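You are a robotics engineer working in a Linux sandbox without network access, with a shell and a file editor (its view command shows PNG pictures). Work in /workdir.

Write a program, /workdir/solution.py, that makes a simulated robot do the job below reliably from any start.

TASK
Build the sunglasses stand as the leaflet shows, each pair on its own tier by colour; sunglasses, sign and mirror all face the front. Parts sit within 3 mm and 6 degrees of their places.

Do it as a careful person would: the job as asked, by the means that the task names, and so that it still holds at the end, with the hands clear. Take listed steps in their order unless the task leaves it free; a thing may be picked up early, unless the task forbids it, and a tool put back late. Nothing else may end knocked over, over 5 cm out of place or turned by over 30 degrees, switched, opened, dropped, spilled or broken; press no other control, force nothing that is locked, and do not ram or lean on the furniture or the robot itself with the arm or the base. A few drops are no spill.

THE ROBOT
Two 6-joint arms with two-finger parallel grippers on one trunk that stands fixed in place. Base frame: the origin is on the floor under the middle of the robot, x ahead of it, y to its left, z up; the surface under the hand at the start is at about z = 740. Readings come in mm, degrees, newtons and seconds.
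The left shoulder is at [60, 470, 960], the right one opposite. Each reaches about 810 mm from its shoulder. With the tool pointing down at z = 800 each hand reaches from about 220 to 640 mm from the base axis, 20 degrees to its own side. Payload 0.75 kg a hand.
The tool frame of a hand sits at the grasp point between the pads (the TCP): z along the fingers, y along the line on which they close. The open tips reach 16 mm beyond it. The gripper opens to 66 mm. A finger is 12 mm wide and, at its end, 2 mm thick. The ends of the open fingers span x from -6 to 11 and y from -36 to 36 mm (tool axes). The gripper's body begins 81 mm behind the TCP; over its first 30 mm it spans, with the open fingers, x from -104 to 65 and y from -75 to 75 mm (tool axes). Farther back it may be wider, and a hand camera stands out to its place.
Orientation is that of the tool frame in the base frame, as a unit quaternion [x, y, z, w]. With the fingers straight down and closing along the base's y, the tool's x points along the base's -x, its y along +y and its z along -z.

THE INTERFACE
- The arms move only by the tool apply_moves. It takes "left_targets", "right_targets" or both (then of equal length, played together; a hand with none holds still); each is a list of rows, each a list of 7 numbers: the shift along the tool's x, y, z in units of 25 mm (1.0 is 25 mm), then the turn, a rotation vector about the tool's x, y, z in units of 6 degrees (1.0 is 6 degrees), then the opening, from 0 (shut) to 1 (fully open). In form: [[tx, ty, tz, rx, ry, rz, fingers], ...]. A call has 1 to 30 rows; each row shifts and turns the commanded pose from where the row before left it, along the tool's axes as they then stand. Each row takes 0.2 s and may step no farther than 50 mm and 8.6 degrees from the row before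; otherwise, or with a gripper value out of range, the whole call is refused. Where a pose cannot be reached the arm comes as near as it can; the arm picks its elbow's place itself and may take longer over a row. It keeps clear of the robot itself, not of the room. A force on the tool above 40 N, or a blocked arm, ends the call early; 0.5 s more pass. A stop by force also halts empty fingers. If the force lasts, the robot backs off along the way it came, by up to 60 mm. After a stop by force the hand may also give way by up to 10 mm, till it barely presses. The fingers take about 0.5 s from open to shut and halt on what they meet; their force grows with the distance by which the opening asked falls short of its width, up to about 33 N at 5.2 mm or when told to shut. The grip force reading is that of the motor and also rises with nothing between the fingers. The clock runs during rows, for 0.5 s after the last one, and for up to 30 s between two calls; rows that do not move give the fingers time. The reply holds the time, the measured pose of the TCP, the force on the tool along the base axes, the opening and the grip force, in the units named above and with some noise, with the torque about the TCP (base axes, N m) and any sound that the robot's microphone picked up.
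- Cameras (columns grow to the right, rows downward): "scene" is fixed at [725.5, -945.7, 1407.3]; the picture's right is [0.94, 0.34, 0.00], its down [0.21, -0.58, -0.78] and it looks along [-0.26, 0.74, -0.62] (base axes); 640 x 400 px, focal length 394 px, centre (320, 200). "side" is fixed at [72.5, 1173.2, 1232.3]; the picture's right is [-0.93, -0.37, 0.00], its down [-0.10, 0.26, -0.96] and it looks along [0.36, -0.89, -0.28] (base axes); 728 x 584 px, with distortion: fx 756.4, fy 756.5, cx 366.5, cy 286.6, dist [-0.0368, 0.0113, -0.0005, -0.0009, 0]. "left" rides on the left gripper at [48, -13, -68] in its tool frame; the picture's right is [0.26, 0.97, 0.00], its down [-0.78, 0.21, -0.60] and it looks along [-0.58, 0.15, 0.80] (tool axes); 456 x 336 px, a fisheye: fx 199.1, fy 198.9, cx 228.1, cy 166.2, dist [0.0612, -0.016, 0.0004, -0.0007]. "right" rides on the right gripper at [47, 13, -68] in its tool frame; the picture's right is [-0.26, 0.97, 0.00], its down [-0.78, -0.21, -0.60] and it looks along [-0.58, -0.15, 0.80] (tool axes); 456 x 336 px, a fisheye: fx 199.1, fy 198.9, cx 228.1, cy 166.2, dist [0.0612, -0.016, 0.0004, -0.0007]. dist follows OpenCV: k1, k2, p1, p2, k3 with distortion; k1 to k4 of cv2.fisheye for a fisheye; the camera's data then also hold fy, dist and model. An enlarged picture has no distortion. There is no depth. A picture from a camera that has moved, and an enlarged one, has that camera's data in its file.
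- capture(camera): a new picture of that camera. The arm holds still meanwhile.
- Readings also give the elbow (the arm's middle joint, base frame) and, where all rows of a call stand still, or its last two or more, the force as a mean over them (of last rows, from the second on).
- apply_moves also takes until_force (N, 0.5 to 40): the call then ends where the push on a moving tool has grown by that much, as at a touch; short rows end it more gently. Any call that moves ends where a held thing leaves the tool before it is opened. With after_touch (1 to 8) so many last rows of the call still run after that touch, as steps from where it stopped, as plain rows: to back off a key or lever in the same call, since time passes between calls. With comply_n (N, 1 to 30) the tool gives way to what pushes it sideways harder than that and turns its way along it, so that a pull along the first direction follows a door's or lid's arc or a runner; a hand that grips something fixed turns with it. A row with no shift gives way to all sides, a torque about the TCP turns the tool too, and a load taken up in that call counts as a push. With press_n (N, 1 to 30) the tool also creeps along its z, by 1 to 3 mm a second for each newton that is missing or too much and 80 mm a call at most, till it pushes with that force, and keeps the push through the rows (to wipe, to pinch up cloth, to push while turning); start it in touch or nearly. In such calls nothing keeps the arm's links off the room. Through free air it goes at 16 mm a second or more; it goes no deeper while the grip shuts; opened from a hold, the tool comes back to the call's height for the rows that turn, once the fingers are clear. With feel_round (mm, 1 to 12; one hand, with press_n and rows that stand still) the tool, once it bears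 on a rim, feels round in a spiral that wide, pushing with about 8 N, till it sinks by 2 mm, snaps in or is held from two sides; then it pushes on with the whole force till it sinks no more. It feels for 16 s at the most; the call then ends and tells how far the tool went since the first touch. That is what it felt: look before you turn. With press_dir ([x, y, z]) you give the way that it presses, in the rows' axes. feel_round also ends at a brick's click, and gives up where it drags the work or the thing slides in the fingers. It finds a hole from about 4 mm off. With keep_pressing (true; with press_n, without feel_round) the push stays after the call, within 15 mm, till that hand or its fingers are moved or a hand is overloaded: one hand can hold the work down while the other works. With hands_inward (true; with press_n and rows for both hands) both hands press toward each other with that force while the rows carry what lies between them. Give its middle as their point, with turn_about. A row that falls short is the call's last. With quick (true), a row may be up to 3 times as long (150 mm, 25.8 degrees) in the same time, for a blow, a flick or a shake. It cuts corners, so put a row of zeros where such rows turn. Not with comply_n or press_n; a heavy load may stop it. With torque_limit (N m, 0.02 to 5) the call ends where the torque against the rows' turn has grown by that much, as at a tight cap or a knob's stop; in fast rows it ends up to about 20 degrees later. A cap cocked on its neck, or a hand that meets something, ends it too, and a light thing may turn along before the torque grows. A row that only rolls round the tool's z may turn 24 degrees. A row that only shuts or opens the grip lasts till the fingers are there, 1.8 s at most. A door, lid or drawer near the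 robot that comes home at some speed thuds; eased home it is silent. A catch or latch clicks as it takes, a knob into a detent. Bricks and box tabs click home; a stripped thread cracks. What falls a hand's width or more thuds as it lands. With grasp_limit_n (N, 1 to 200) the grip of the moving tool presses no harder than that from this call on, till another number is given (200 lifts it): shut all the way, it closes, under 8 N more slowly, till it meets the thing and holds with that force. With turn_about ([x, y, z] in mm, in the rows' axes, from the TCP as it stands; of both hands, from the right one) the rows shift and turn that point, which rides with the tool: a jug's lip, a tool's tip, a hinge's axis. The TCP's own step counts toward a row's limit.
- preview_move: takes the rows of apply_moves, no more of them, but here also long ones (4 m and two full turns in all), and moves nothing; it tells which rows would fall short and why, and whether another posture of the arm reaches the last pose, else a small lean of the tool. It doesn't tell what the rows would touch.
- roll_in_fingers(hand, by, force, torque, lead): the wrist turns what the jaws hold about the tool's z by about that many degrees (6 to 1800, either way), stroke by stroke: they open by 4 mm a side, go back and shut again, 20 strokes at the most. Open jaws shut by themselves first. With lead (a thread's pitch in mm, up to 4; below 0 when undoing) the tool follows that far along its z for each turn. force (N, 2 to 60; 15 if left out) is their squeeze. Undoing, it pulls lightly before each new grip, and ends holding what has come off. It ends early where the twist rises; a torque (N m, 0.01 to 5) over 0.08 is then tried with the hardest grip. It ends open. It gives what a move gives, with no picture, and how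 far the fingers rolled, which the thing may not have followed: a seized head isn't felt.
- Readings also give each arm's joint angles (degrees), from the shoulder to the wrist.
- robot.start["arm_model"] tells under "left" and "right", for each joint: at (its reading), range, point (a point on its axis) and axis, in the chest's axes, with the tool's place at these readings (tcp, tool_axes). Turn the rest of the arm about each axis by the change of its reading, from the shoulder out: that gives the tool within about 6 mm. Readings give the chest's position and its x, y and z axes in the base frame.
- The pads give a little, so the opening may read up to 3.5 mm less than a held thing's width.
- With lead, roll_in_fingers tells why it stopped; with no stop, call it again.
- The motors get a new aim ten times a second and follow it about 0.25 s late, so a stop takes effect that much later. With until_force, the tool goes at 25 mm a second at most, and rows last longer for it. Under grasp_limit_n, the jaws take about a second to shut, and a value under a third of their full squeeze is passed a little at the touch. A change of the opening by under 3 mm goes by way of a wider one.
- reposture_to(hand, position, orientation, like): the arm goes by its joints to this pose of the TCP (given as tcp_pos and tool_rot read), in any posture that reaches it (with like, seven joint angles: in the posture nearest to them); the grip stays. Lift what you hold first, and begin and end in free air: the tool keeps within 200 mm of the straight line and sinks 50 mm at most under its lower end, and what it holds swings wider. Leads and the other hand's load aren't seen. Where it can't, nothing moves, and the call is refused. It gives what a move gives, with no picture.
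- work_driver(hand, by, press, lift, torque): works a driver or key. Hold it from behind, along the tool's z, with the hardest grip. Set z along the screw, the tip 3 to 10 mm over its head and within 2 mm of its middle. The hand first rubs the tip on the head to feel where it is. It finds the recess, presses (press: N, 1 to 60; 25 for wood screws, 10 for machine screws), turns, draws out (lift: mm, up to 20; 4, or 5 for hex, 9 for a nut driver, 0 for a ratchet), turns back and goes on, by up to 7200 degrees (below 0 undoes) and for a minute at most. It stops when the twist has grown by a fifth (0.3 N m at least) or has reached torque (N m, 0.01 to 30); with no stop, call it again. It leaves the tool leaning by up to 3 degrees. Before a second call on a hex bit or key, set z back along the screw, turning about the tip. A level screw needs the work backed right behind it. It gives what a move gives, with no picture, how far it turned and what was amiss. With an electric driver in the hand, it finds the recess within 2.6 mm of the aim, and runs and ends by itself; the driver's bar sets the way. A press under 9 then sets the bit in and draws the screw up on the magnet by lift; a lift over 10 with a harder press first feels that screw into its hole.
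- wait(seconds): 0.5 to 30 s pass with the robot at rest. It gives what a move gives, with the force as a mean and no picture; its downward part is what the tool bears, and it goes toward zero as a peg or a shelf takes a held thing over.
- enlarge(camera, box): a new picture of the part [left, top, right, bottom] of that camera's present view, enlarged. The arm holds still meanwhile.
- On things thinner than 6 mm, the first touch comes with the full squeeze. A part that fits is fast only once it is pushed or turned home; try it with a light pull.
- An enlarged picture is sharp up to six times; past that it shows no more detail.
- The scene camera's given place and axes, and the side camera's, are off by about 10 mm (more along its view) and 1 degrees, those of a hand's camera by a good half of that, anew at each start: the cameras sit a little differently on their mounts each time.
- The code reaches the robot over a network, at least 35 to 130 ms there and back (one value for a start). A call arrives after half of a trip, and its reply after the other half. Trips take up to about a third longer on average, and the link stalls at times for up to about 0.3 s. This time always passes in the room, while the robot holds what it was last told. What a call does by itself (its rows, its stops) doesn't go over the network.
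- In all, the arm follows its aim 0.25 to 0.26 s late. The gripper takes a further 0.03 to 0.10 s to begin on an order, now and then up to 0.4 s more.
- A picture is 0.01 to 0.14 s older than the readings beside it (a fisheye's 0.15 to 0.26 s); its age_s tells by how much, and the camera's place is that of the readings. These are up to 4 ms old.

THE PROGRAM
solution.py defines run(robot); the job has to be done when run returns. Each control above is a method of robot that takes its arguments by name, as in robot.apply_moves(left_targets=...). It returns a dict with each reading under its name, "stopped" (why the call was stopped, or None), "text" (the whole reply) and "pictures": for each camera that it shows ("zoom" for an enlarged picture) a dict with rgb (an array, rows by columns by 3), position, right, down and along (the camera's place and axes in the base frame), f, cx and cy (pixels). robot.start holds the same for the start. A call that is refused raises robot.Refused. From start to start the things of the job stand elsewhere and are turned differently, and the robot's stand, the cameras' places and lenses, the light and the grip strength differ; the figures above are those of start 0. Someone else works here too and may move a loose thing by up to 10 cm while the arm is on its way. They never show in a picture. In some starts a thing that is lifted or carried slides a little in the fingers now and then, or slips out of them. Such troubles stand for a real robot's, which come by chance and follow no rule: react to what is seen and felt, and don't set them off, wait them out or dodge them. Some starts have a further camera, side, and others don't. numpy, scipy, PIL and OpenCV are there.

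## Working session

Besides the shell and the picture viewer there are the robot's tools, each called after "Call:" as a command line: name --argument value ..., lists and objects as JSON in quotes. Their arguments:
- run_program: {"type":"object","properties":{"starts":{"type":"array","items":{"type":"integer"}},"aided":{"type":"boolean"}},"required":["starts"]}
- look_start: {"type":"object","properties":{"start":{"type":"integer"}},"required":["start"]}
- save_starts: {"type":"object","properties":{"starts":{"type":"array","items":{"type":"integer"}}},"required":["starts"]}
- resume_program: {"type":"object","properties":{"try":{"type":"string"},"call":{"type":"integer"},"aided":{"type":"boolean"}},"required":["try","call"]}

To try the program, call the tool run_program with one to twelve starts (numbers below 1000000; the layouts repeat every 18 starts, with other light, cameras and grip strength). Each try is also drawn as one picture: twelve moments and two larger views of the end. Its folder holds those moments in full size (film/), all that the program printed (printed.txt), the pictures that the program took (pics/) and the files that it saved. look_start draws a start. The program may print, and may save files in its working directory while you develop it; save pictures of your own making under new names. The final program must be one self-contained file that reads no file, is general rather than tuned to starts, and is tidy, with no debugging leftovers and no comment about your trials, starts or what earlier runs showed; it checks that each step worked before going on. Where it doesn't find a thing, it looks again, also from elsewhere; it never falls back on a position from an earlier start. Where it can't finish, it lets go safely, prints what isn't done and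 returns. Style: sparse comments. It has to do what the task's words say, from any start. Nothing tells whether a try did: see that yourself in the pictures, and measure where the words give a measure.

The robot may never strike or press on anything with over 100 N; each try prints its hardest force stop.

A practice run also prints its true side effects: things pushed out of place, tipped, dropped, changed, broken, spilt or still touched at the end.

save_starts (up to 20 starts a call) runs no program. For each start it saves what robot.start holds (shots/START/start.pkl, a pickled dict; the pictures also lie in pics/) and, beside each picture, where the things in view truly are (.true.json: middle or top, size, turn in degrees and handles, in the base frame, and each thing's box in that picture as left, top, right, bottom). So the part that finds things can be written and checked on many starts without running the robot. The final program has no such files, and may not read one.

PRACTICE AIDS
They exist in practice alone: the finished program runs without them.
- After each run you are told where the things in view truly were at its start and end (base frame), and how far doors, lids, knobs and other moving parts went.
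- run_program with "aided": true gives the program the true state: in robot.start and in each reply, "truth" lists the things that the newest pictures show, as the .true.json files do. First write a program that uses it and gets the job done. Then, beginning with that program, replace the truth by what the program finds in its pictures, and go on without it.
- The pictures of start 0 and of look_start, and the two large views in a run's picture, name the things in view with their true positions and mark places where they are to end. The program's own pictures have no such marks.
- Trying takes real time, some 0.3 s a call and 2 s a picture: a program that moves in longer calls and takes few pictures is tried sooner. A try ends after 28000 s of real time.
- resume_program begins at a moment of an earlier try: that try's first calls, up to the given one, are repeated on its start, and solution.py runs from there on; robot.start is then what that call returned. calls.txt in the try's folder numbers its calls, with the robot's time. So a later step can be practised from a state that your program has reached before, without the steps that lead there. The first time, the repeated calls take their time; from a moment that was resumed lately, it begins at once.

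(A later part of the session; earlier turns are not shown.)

View /workdir/v/m.jpg

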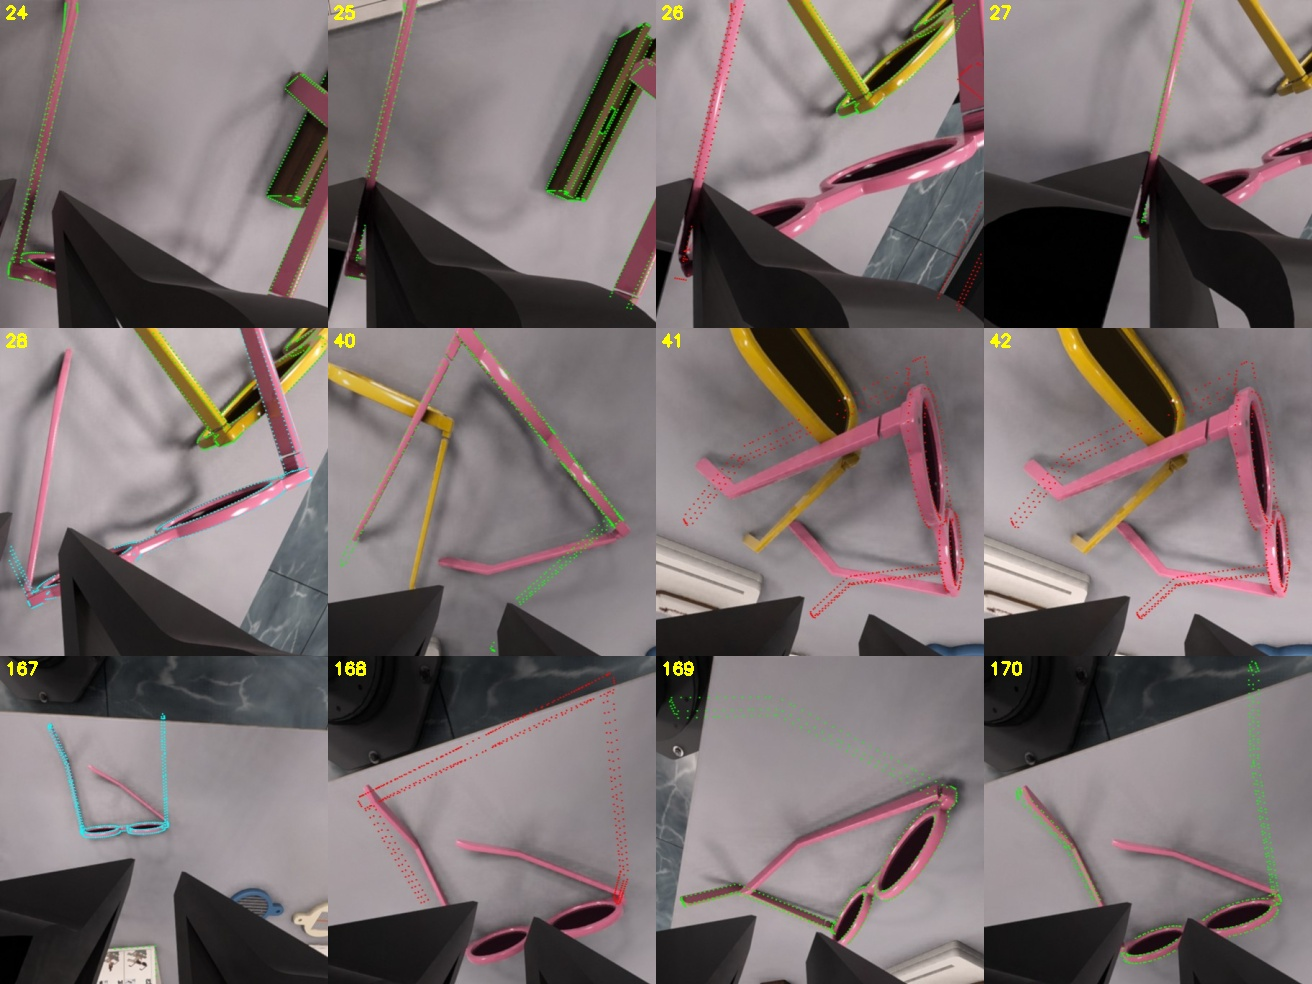

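```bash
cd /workdir; wc -l src/*; cp -r src bak_ctx13a; cat src/f_world.py
```

```text
      0 src/__pycache__
    105 src/a_geo.py
    163 src/b_shape.py
    115 src/c_parts.py
    243 src/d_vision.py
     65 src/dbg.py
    224 src/e_arm.py
    241 src/f_world.py
    211 src/g_plan.py
    272 src/h_cell.py
    273 src/i_hands.py
    262 src/i_join.py
    425 src/j_job.py
   2599 total
from c_parts import *  #D
from e_arm import *  #D

# ---------------------------------------------------------------- what is known of the arms and the parts

CALIBRATION_DOUBT = np.r_[[2.5, 2, 2, 3, 2, 3], [0, 0.15, 0.3, 0.5, 0.8, 0], [3, 3, 3, 0.3, 0.3, 0.3], LOCAL_DOUBT,
                          [4, 4, 9, 0.6, 0.6, 0.6]]
PROPPED = np.array([0, 0, 7, 5, 5, 0])
LEANING = np.diag([0.5, 0.5, 0.2, 5, 0.3, 0.5]) ** 2  # the play of a plate in the holder's slot
MODEL_DOUBT = np.array([0.15, 0.15, 0.2, 0.2, 0.2, 0.15])


def on_table(shift, turn):
    return np.array([shift, shift, 0.2, 0.1, 0.1, turn])


def lying(T, rest):
    """The pose near T in which a part lies on the table in this way."""
    level = T @ inv(rest)
    return flat(*level[:2, 3], TABLE, heading(level[:3, 0])) @ rest


class Part:
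    """A thing and its pose: in the base frame, or in the tool's frame while a hand holds it."""

    def __init__(self, kind, shape, T, span):
        self.kind, self.shape, self.T, self.span = kind, shape, T, span
        self.hand, self.built, self.score, self.unseen = None, False, 0.0, False
        self.parent = self.place = self.shuns = None

    def where(self):
        return self.hand.tool() @ self.T if self.hand else self.T


class World:
    """One Kalman filter over both arms' calibration and the poses of all parts."""

    def __init__(self, arms):
        self.arms, self.parts, self.cov = arms, [], np.zeros((0, 0))
        for arm in arms:
            arm.span, arm.seen_from = self.extend(CALIBRATION), arm.q
            self.cov[arm.span, arm.span] = np.diag(CALIBRATION_DOUBT ** 2)

    def extend(self, n):
        self.cov = np.pad(self.cov, (0, n))
        return slice(len(self.cov) - n, len(self.cov))

    def add(self, kind, T, doubt):
        part = Part(kind, SHAPES[kind], T, self.extend(6))
        self.parts.append(part)
        self.put(part, T, doubt)
        return part

    def put(self, part, T, doubt, hand=None, link=None):
        """Sets a part's pose anew; link tells how it moves with the filter's other numbers."""
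        part.T, part.hand = T, hand
        link = np.zeros((6, len(self.cov))) if link is None else link
        shared = link @ self.cov
        own = shared @ link.T
        self.cov[part.span], self.cov[:, part.span] = shared, shared.T
        self.cov[part.span, part.span] = own
        self.blur([part], doubt)

    def tie(self, part, parent, T, doubt):
        """Sets a part at the pose T in another's frame."""
        link = np.zeros((6, len(self.cov)))
        link[:, parent.span] = adjoint(inv(T))
        self.put(part, parent.T @ T, doubt, None, link)

    def blur(self, parts, doubt):
        """Adds a shared doubt, given along the axes of the base or, for a held part, at the fingertips."""
        frame, root = pose(PINCH if parts[0].hand else parts[0].T[:3, 3]), np.zeros((len(self.cov), 6))
        if parts[0].hand and parts[0].kind in TABS and parts[0].hand.width < 8:  # a plate lies flat on the pads
            doubt = np.tile((1, 0.3), 3) * doubt
        for part in parts:
            root[part.span] = adjoint(inv(part.T) @ frame) * doubt
        self.cov += root @ root.T

    def age(self, arm, kept=1.0):
        """The part of an arm's error that the calibration lacks changes as the arm moves or bears a load."""
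        way = norm((arm.q - arm.seen_from) * [1, 1, 1, 0.7, 0.7, 0.4])
        kept *= np.exp(-(way / 50) ** 2 - way / 400 - 0.001)
        rows = np.arange(arm.span.start, arm.span.stop)
        local = rows[LOCAL]
        self.cov[local] *= kept
        self.cov[:, local] *= kept
        self.cov[local, local] += (1 - kept ** 2) * LOCAL_DOUBT ** 2
        self.cov[rows, rows] += (1 - kept ** 2) * (0.01 * CALIBRATION_DOUBT) ** 2
        arm.cal[LOCAL] *= kept
        arm.seen_from = arm.q

    def predict(self, arm, part):
        """A part's pose in an arm's camera, and how that depends on the filter's numbers."""
        link = np.zeros((6, len(self.cov)))
        if part.span:
            link[:, part.span] = np.eye(6)
        if part.hand is arm:
            T = inv(arm.eye()) @ part.T
            link[:, arm.span][:, MOUNT] = -adjoint(inv(T))
        else:
            T = inv(arm.camera()) @ part.T
            link[:, arm.span] = -adjoint(inv(part.T)) @ arm.sensitivity()
        return T, link

    def absorb(self, arm, part, fit):
        total = np.zeros(len(self.cov))
        for _ in range(2):
            T, link = self.predict(arm, part)
            sight = unit(inv(T)[:3, 3] - part.shape.centre)
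            floor = np.diag(MODEL_DOUBT ** 2)
            floor[:3, :3] += np.outer(sight, sight) * (0.003 * norm(T[:3, 3])) ** 2
            floor *= max(1, fit.strain / 2.5) ** 4
            shared = self.cov @ link.T
            gain = shared @ np.linalg.inv(np.eye(6) + fit.info @ (link @ shared + floor))
            step = gain @ (fit.info @ (twist(inv(T) @ fit.T) + link @ total) + fit.pull) - total
            total += step
            for other in self.arms:
                other.cal += step[other.span]
            for other in self.parts:
                other.T = other.T @ nudge(step[other.span])
        self.cov -= gain @ fit.info @ shared.T
        self.cov = (self.cov + self.cov.T) / 2
        part.score = fit.score

    def screens(self, arm, part):
        """The solids that may hide a part from an arm's camera, in that camera's frame."""
        view = inv(arm.camera())
        solids = [moved(fingers(other.width, -38 if other is arm else -60).screen, view @ other.tool())
                  for other in self.arms]
        target = app(view @ part.where(), part.shape.centre)
        for other in self.parts:
            T = view @ other.where()
            centre = app(T, other.shape.centre)
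            along = np.clip(centre @ target / (target @ target), 0, 1)
            if other is not part and norm(centre - along * target) < other.shape.radius + along * part.shape.radius:
                solids.append(moved(other.shape.screen, T))
        return np.concatenate(solids)

    def fit(self, arm, pic, part, extra=0.0):
        T, link = self.predict(arm, part)
        cov = 2 * link @ self.cov @ link.T + np.diag((2 * MODEL_DOUBT) ** 2) + extra
        return Fit(pic, part.shape, T, cov, self.screens(arm, part))

    def locate_camera(self, arm, pic):
        """Finds how the camera sits on the hand, from a picture of the fingers."""
        tips = Part("fingers", fingers(arm.width), np.eye(4), None)
        tips.hand, pic.blind[:] = arm, False
        T, link = self.predict(arm, tips)
        fit = Fit(pic, tips.shape, T, link @ self.cov @ link.T + np.diag(MODEL_DOUBT ** 2), tips.shape.core[:0])
        if fit.score > 0.4:
            self.absorb(arm, tips, fit)
        return fit.score > 0.4

    def silhouettes(self, arm, pic, parts):
        mask, view = np.zeros(pic.rgb.shape[:2], np.uint8), inv(arm.camera())
        hulls = [app(inv(arm.eye()), points) for points in np.split(fingers(arm.width, -45).edges[:, :3], 2)]
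        for part in parts:
            hulls += list(app(view @ part.where(), part.shape.corners).reshape(-1, 8, 3))
        for points in hulls:
            if points[:, 2].min() > 1:
                cv2.fillConvexPoly(mask, cv2.convexHull(pic.project(points).clip(-9000, 9000).astype(np.int32)), 1)
        return cv2.dilate(mask, np.ones((5, 5), np.uint8)) > 0

    def proposals(self, arm, pic, shape, rest, known, allowed):
        """Poses on the table at which the shape's spots fall on unexplained patches of their own tint."""
        spots = shape.spots[shape.spots[:, 3:6] @ rest[2, :3] > -0.9]
        spots = spots[RNG.permutation(len(spots))[:90]]
        points, normals, tints = app(rest, spots[:, :3]), spots[:, 3:6] @ rest[:3, :3].T, spots[:, 6].astype(int)
        key, camera, period = tints.min(), arm.camera(), shape.period if abs(rest[2, 2]) > 0.99 else 360
        masks = {t: cv2.morphologyEx(np.uint8(pic.tints[t] > 0.5), cv2.MORPH_OPEN, np.ones((2, 2))) for t in set(tints)}
        pixels = np.argwhere(masks[key] & ~known)[:, ::-1]
        if len(pixels) < 60:
            return []
        costs = np.full((ANY + 1, *(pic.size[::-1] + 2)), 0.45, np.float32)
        for tint, mask in masks.items():
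            gap = cv2.distanceTransform(1 - mask, cv2.DIST_L2, 3) * (camera[2, 3] - TABLE) / pic.f[0]
            costs[tint, 1:-1, 1:-1] = np.where(known, 0.45, np.minimum(gap / 4, 1))

        def cost(cloud):
            T = inv(camera) @ pose(np.c_[cloud[:, :2], np.full(len(cloud), TABLE)], spin(2, cloud[:, 2]))
            uv = np.clip(np.rint(pic.project(app(T, points))) + 1, 0, pic.size + 1).astype(int)
            facing = (unit(inv(T)[:, None, :3, 3] - points) * normals).sum(2) > 0.1
            weight = np.where(facing, 1, 0.3 if shape.plain else 0.01)
            return (weight * costs[tints, uv[..., 1], uv[..., 0]]).sum(1) / weight.sum(1)

        yaw, anchor = RNG.uniform(0, 360, 2000), RNG.choice(points[tints == key], 2000)
        rays = pic.rays(RNG.choice(pixels, 2000)) @ camera[:3, :3].T
        hits = camera[:3, 3] + rays * (TABLE + anchor[:, 2:] - camera[2, 3]) / np.minimum(rays[:, 2:], -0.05)
        cloud = np.c_[(hits - (spin(2, yaw) @ anchor[..., None])[..., 0])[:, :2], yaw]
        for keep, jitter in ((24, 8), (18, 5), (12, 3), (8, 1.5), (6, 0)):
            cloud = cloud[allowed(cloud[:, :2])]
            if not len(cloud):
                return []
            value, leaders = cost(cloud), []
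            while len(leaders) < keep and value.min() < (0.7 if jitter else 0.3):
                leaders.append(cloud[value.argmin()])
                offset = cloud - leaders[-1]
                turn = (offset[:, 2] + period / 2) % period - period / 2
                value[(norm(offset[:, :2], axis=1) < 0.25 * shape.radius) & (abs(turn) < 25)] = 1
            cloud = np.repeat(np.reshape(leaders, (-1, 3)), 40 if jitter else 1, 0)
            spread = jitter * np.r_[[max(1, shape.radius / 90)] * 2, 1] * (np.arange(len(cloud)) % 40 > 0)[:, None]
            cloud = cloud + spread * RNG.normal(size=cloud.shape)
        return [flat(x, y, TABLE, yaw) @ rest for x, y, yaw in cloud]

    def guess(self, arm, pic, kind, T, slack):
        """Fits a shape near a pose that was proposed from this same picture; slack lets it lie less flat."""
        part = Part(kind, SHAPES[kind], T, None)
        seen, link = self.predict(arm, part)
        root = adjoint(inv(T) @ pose(app(T, part.shape.centre))) * (on_table(60, 30) + slack)
        sight, up = unit(inv(seen)[:3, 3] - part.shape.centre), T[2, :3]
        info = np.linalg.inv(2 * link @ self.cov @ link.T + root @ root.T + np.diag(MODEL_DOUBT ** 2))
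        across = (np.eye(3) - np.outer(sight, sight)) @ adjoint(pose(-part.shape.centre))[:3]
        info += across.T @ across / (2.5 + (part.shape.radius / 70) ** 2) ** 2
        info[3:, 3:] += np.outer(up, up) / 5 ** 2
        return Fit(pic, part.shape, seen, np.linalg.inv(info), self.screens(arm, part))

    def search(self, arm, pic, wanted, allowed, slack=0):
        """Adds the parts that this picture shows, of the wanted (kind, resting pose) pairs."""
        known, found = self.silhouettes(arm, pic, [part for part in self.parts if part.kind != "holder"]), []
        fits = [(self.guess(arm, pic, kind, T, slack), kind, rest) for kind, rest in wanted
                for T in self.proposals(arm, pic, SHAPES[kind], rest, known, allowed)]
        self.tried = [(f, k, arm.camera() @ f.T) for f, k, _ in fits if f.n]  #D
        for fit, kind, rest in sorted(fits, key=lambda f: -(f[0].score + f[0].weakest / 2) * f[0].fill):
            if fit.score < 0.44 or fit.weakest < 0.3 or fit.fill < 0.5 or fit.n < 40 or not self.missing(kind):
                continue
            if kind in SLOTS and fit.facing < 0.15:
                continue
            uv = pic.project(app(fit.T, SHAPES[kind].spots[:, :3]))
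            shows = pic.inside(uv, 0)
            if not shows.any() or known[tuple(uv[shows].astype(int).T[::-1])].mean() > 0.45:
                continue
            part = Part(kind, SHAPES[kind], lying(arm.camera() @ fit.T, rest), None)
            if shows.mean() > 0.75:
                part = self.add(kind, part.T, on_table(60, 30) + (0.5 * PROPPED if kind == "leaflet" else slack))
                self.absorb(arm, part, fit)
                found.append(part)
            known |= self.silhouettes(arm, pic, [part])
        return found

    def missing(self, kind):
        return COUNT[kind] - sum(part.kind == kind for part in self.parts)wc: src/__pycache__: Is a directory
```

```bash
cd /workdir; cat src/h_cell.py
```

```text
from g_plan import *  #D
import dbg  #D

# ---------------------------------------------------------------- looking and moving

RESTS = {kind: SHAPES[kind].rests() for kind in PINCHES if kind != "plinth"}
MOVABLE = set(RESTS) - set(SLOTS)
SLID = np.array([2.1, 0.35, 2.1, 1, 3.5, 0.9])


def in_workspace(xy):
    return (abs(xy - [540, -60]) < [340, 720]).all(1)


def frame(arm, target, half):
    """The corners of a square round the target that faces the arm's camera."""
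    return target + half * lattice((-1, 1), (-1, 1), (0,)) @ arm.camera()[:3, :3].T


class Cell(World):
    """The two arms at the table: they look, find things and move without touching them."""

    def __init__(self, robot):
        super().__init__([Arm(robot, "right"), Arm(robot, "left")])
        self.lost, self.drawn, self.unsure, self.bounds, self.setbacks = [], set(), [], None, 0
        for arm in self.arms:
            arm.home = arm.ik(pose((310, arm.side * 540, 1040), pointing(arm.side * 15, 0)))

    def obstacles(self, *but, more=(), **others):
        things = [(part.shape, part.T) for part in self.parts if not part.hand and part not in but]
        return Obstacles(things + [*more], **others)

    def hand(self, arm):
        return spheres(max(arm.opening, arm.width), arm, arm.held and (arm.held.shape, arm.held.T))

    def other(self, arm):
        return self.arms[arm is self.arms[0]]

    def travel(self, arm, goal, alone=True):
        """Takes an arm to a posture by a free way; unless both are to work together, the other makes room."""
        other = self.other(arm)
        if alone and abs(other.q - other.home).max() > 5:
            self.travel(other, other.home, False)
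        if arm.adrift:
            arm.anchor()
        path = route(arm, goal, self.obstacles(balls=limb(other, other.q, self.hand(other))), self.hand(arm))
        if not path:
            raise Trouble("no free way for the %s arm" % arm.name)
        if arm.move(path):
            raise Trouble("the %s arm was stopped on its way" % arm.name)

    def reach(self, arm, T, pace=0.5, push=None, partly=False):
        """Moves the tool to the pose T in a straight line or, with partly, as far that way as it can go."""
        here = arm.tool()
        way = twist(inv(here) @ T)
        n = 1 + int(max(norm(way[:3]) / (6 if partly else 12), norm(way[3:]) / 4))
        q, ease = reachable(arm, np.array([here @ nudge(way * (i + 1) / n) for i in range(n)]))
        q = q[np.minimum.accumulate(ease) > (-5 if partly else -9)]
        if len(q) < n and not partly:
            raise Trouble("out of the %s arm's reach" % arm.name)
        if len(q) and arm.move(q[(len(q) + 1) % 2::2] if partly else q, pace, push):
            raise Trouble("the %s arm was stopped" % arm.name)

    def lift(self, arm, height, pace=0.5):
        self.reach(arm, raised(arm.tool(), height), pace, partly=True)

    def look(self, arm, points, *first):
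        """Takes a picture of these points and refines the poses of the known parts in it; tells which fitted."""
        pic = arm.zoom(points)
        self.age(arm)
        middle, fits, absent = np.mean(points, 0), {}, []
        nearest = sorted(self.parts, key=lambda p: norm(app(p.where(), p.shape.centre) - middle))
        for part in [*first, *(p for p in nearest if p not in first and p.hand in (None, arm))]:
            cam = app(self.predict(arm, part)[0], part.shape.edges[::9, :3])
            if len(fits) < 7 and (pic.inside(pic.project(cam)) & (cam[:, 2] > 15)).mean() > 0.25 * (part not in first):
                fits[part] = fit = self.track(arm, pic, part)
                plain = fit.expected > 0.5 and np.median(cam[:, 2]) < 430 and part.kind not in FIXTURES
                if plain and not (fit.good or part.built or part.hand) and fit.score < 0.3 and fit.fill < 0.75:
                    absent.append(part)
        dbg.looked(self, arm, pic, fits)  #D
        for part in absent:
            self.forget(part)
        if any(self.missing(kind) for kind in SHAPES):
            self.discover(arm, pic)
        return [part for part, fit in fits.items() if fit.good]

    def track(self, arm, pic, part):
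        """Fits a part where it should be, and also a little farther off if it is held or may have been moved."""
        fit = self.fit(arm, pic, part)
        if part.hand or (not fit.good and not part.built and fit.expected > 0.4):
            before = self.cov.copy()
            slid = SLID * (np.array([3, 1, 3, 1, 3, 1]) if fit.weakest < 0.2 else 1) if fit.good else 3 * SLID
            self.blur([part], slid if part.hand else on_table(9, 7))
            self.cov[part.span, part.span] += LEANING * (part in self.slotted())
            wider = self.fit(arm, pic, part)
            better = wider.score * wider.n > 1.02 * fit.score * fit.n + 2 and wider.strain < 3
            if wider.good and (better if fit.good else wider.score > 0.42):
                dbg.log("  wider", part.kind, fit.good and twist(inv(fit.T) @ wider.T), "%.2f %d" % (fit.score, fit.n))  #D
                fit = wider
            else:
                self.cov = before
        if fit.good:
            self.absorb(arm, part, fit)
        if part.kind in SLOTS and fit.score > 0.45 and fit.facing < -0.3 and not (part.hand or part.built):
            dbg.log("  flip", part.kind)  #D
            self.tie(part, part, HALF_TURN, on_table(0.5, 0.5))
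        return fit

    def forget(self, part):
        dbg.log("  forget", part.kind, part.where()[:3, 3])  #D
        if part in self.parts:
            self.lost.append(part.where()[:3, 3])
            self.parts.remove(part)
        if part.hand:
            part.hand.held = None

    def view(self, target, distance, slope=0, skip=0, arms=None):
        """Takes the better placed arm to where it sees the target; tells which, or None."""
        obstacles = self.obstacles()
        options = [(cost + 15 * (arm.side * target[1] < 0) + 40 * bool(arm.held), arm, q) for arm in arms or self.arms
                   for cost, q in itertools.islice(viewpoints(arm, target, distance, obstacles, self.hand(arm), slope),
                                                   skip, skip + 1)]
        if not options:
            return None
        _, arm, q = min(options, key=lambda option: option[0])
        self.travel(arm, q)
        return arm

    def scan(self, target, distance=330, slope=0, skip=0, span=0.58):
        arm = self.view(target, distance, slope, skip)
        if arm:
            self.look(arm, frame(arm, target, span * distance))

    def discover(self, arm, pic):
        """Looks for missing parts: upright at first, and lying in any way once something has been lost."""
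        self.check_slots(arm, pic)
        wanted = [(kind, rest) for kind in SHAPES if self.missing(kind) and kind != "holder"
                  for rest in [pose((0, 0, HOLDER_TOP * (kind in SLOTS))), *RESTS.get(kind, []) * bool(self.lost)]]
        found = self.search(arm, pic, wanted, in_workspace, PROPPED * bool(self.lost))
        for part in [part for part in found if part in self.slotted()][:1]:
            self.place_holder(part)
        self.unsure += [part for part in found if self.lost and part.kind in RESTS and part not in self.slotted()]
        dbg.found(self, arm, pic, found)  #D

    def check_slots(self, arm, pic):
        """A missing sign or mirror may still stand in the holder."""
        holder, doubt = self.the("holder"), on_table(6, 5)
        for kind in [kind for kind in SLOTS if holder and self.missing(kind)]:
            T = holder.T @ SLOTS[kind]
            fit = self.fit(arm, pic, Part(kind, SHAPES[kind], T, None), np.diag(doubt ** 2) + LEANING)
            if fit.good and fit.score > 0.44 and fit.weakest > 0.3 and fit.facing > 0.15:
                part = self.add(kind, T, doubt)
                self.jostle(2)
                self.absorb(arm, part, fit)

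    def slotted(self):
        return [part for part in self.parts if part.kind in SLOTS and part.T[2, 2] > 0.9
                and not (part.hand or part.built)]

    def jostle(self, doubt):
        """The holder may have shifted, and what stands in it may have come to lean."""
        self.blur([self.the("holder"), *self.slotted()], on_table(doubt, doubt))
        for part in self.slotted():
            self.cov[part.span, part.span] += LEANING

    def identify(self, part):
        """Looks from several sides which way up a part lies that may have fallen, and whether it lies flat."""
        kind, shape, size = part.kind, part.shape, part.shape.high - part.shape.low
        flipped = [part.T @ pose(shape.centre, R) @ pose(-shape.centre) for R in Rotation.create_group("O").as_matrix()
                   if abs(abs(R @ size) - size).max() < 3 and (shape.period == 360 or R[0].sum() > 0)]

        def height(T):
            return app(T, shape.corners)[:, 2].min() - TABLE

        def alike(rest, T):
            up = max(rest[2, :3] @ T[2, :3], (rest @ HALF_TURN)[2, :3] @ T[2, :3] * (shape.period == 180))
            return up > 0.9 and abs(rest[2, 2] - T[2, 2]) < 0.4
        poses = [lying(T, rest) for T in flipped for rest in (np.eye(4), *RESTS[kind]) if alike(rest, T)]
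        level = np.arange(len(poses) + len(flipped)) < len(poses)
        poses += [raised(T, max(-height(T), 0)) for T in flipped]
        doubts = [on_table(7, 5) + PROPPED * (not flat) for flat in level]
        evidence, scores = np.zeros((2, len(poses)))
        for slope, skip in ((15, 0), (50, 1), (40, 4)):
            if not (arm := self.view(app(part.T, shape.centre), 130 + shape.radius, slope, skip)):
                continue
            pic = arm.zoom(app(part.T, shape.corners), 0.08)
            self.age(arm)
            self.parts.remove(part)
            for i, T in enumerate(poses):
                root = adjoint(inv(T) @ pose(app(T, shape.centre))) * doubts[i]
                fit = self.fit(arm, pic, Part(kind, shape, T, None), root @ root.T)
                if fit.good and height(arm.camera() @ fit.T) > -3.5:
                    poses[i], doubts[i] = arm.camera() @ fit.T, 0.4 * doubts[i]
                    evidence[i] += (fit.score - 0.2) * fit.fill * np.sqrt(fit.extent) * (1 if level[i] else 0.9)
                    scores[i] = max(scores[i], fit.score)
            self.parts.append(part)
            best = evidence.argmax()
            self.put(part, poses[best], doubts[best] + 1)
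            dbg.looked(self, arm, pic, {part: self.fit(arm, pic, part)})  #D
        dbg.log("IDENTIFY", kind, evidence, level.sum(), scores.round(2).tolist(), part.T[2])  #D
        rest = max(np.eye(4), *RESTS[kind], key=lambda rest: rest[2, :3] @ part.T[2, :3])
        if scores.max() < 0.42:
            self.forget(part)
        elif rest[2, :3] @ part.T[2, :3] > 0.998:
            self.put(part, lying(part.T, rest), on_table(3, 2))
        else:
            self.put(part, raised(part.T, max(-height(part.T), 0)), np.array([3, 3, 2, 2, 2, 2]))

    def the(self, kind):
        return next((part for part in self.parts if part.kind == kind), None)

    def place_holder(self, part):
        """The holder stands under the sign or the mirror, with the other of the two in its second slot."""
        holder = self.the("holder") or self.add("holder", part.T, np.ones(6))
        upright = inv(part.T) @ lying(part.T, pose(HOLDER_TOP * Z))
        self.tie(holder, part, upright @ inv(SLOTS[part.kind]), on_table(0.5, 0.5))
        for kind in set(SLOTS) - {part.kind} - self.drawn:
            self.tie(self.the(kind) or self.add(kind, part.T, np.ones(6)), holder, SLOTS[kind], on_table(0.5, 0.5))

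    def calibrate(self, arm):
        """Looks at the fingers, half shut and open; against a poor background, again from elsewhere."""
        for turn in (0, 20, -20):
            seen = []
            for opening in (24, OPEN):
                arm.jaws(opening)
                seen.append(self.locate_camera(arm, arm.enlarge([120, 60, 336, 276])))
            dbg.log("MOUNT", arm.name, seen, arm.cal[MOUNT])  #D
            if all(seen):
                return
            self.travel(arm, arm.home + [turn, 0, 0, 0, 0, 0])

    def survey(self):
        for arm in self.arms:
            self.calibrate(arm)
        for x, y in [(360, 330), (380, 110), (560, 110), (560, 350)]:
            self.scan(np.array([x, y, TABLE + 15]))
        for y in (240, 450, 0, -250, -500):
            if self.missing("leaflet"):
                self.scan(np.array([740, y, TABLE + 130]), 500, 65, span=0.7)
        for x, y in [(560, -110), (360, -130), (350, -350), (370, -550), (530, -520), (520, -320), (690, -520),
                     (690, -310), (690, -110)]:
            self.scan(np.array([x, y, TABLE + 15]))
        for part in [part for part in self.parts if part.score < 0.55 and part.kind in MOVABLE]:
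            if part in self.parts and any(self.missing(kind) for kind in RESTS):
                self.parts.remove(part)  # it may have been taken for a part like it
                self.scan(part.T[:3, 3], 290)
        self.find_missing()
        self.mark_bounds()

    def mark_bounds(self):
        """The table's edge and other people's things may lie just beyond the stretch that the kit is laid out on."""
        corners = np.vstack([app(part.T, part.shape.corners)[:, :2] for part in self.parts if part.kind in PINCHES])
        self.bounds = corners.min(0) - [5, 150], corners.max(0) + [50, 110]

    def within(self, points):
        """How far inside these bounds each row of points lies."""
        return np.minimum(points[..., :2] - self.bounds[0], self.bounds[1] - points[..., :2]).min((-2, -1))

    def find_missing(self):
        """Looks for what is missing, first near where it was lost, then all over and from other sides."""
        spots = lattice((330, 490, 650), range(450, -601, -175), (TABLE + 15,))
        near = np.r_[self.lost[-1][:2] if self.lost else (400, 500), TABLE + 15]
        spots = sorted(spots, key=lambda spot: norm(spot - near))
        ways = ((330, 0, 0), (300, 40, 1), (420, 50, 2))
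        looks = [(spot, *way) for some in ([near], spots[:4], spots[4:]) for way in ways for spot in some]
        for look in looks:
            while self.unsure:
                if (part := self.unsure.pop()) in self.parts and not (part.hand or part.built):
                    self.identify(part)
            if not any(self.missing(kind) for kind in SHAPES):
                return
            self.scan(*look)
```

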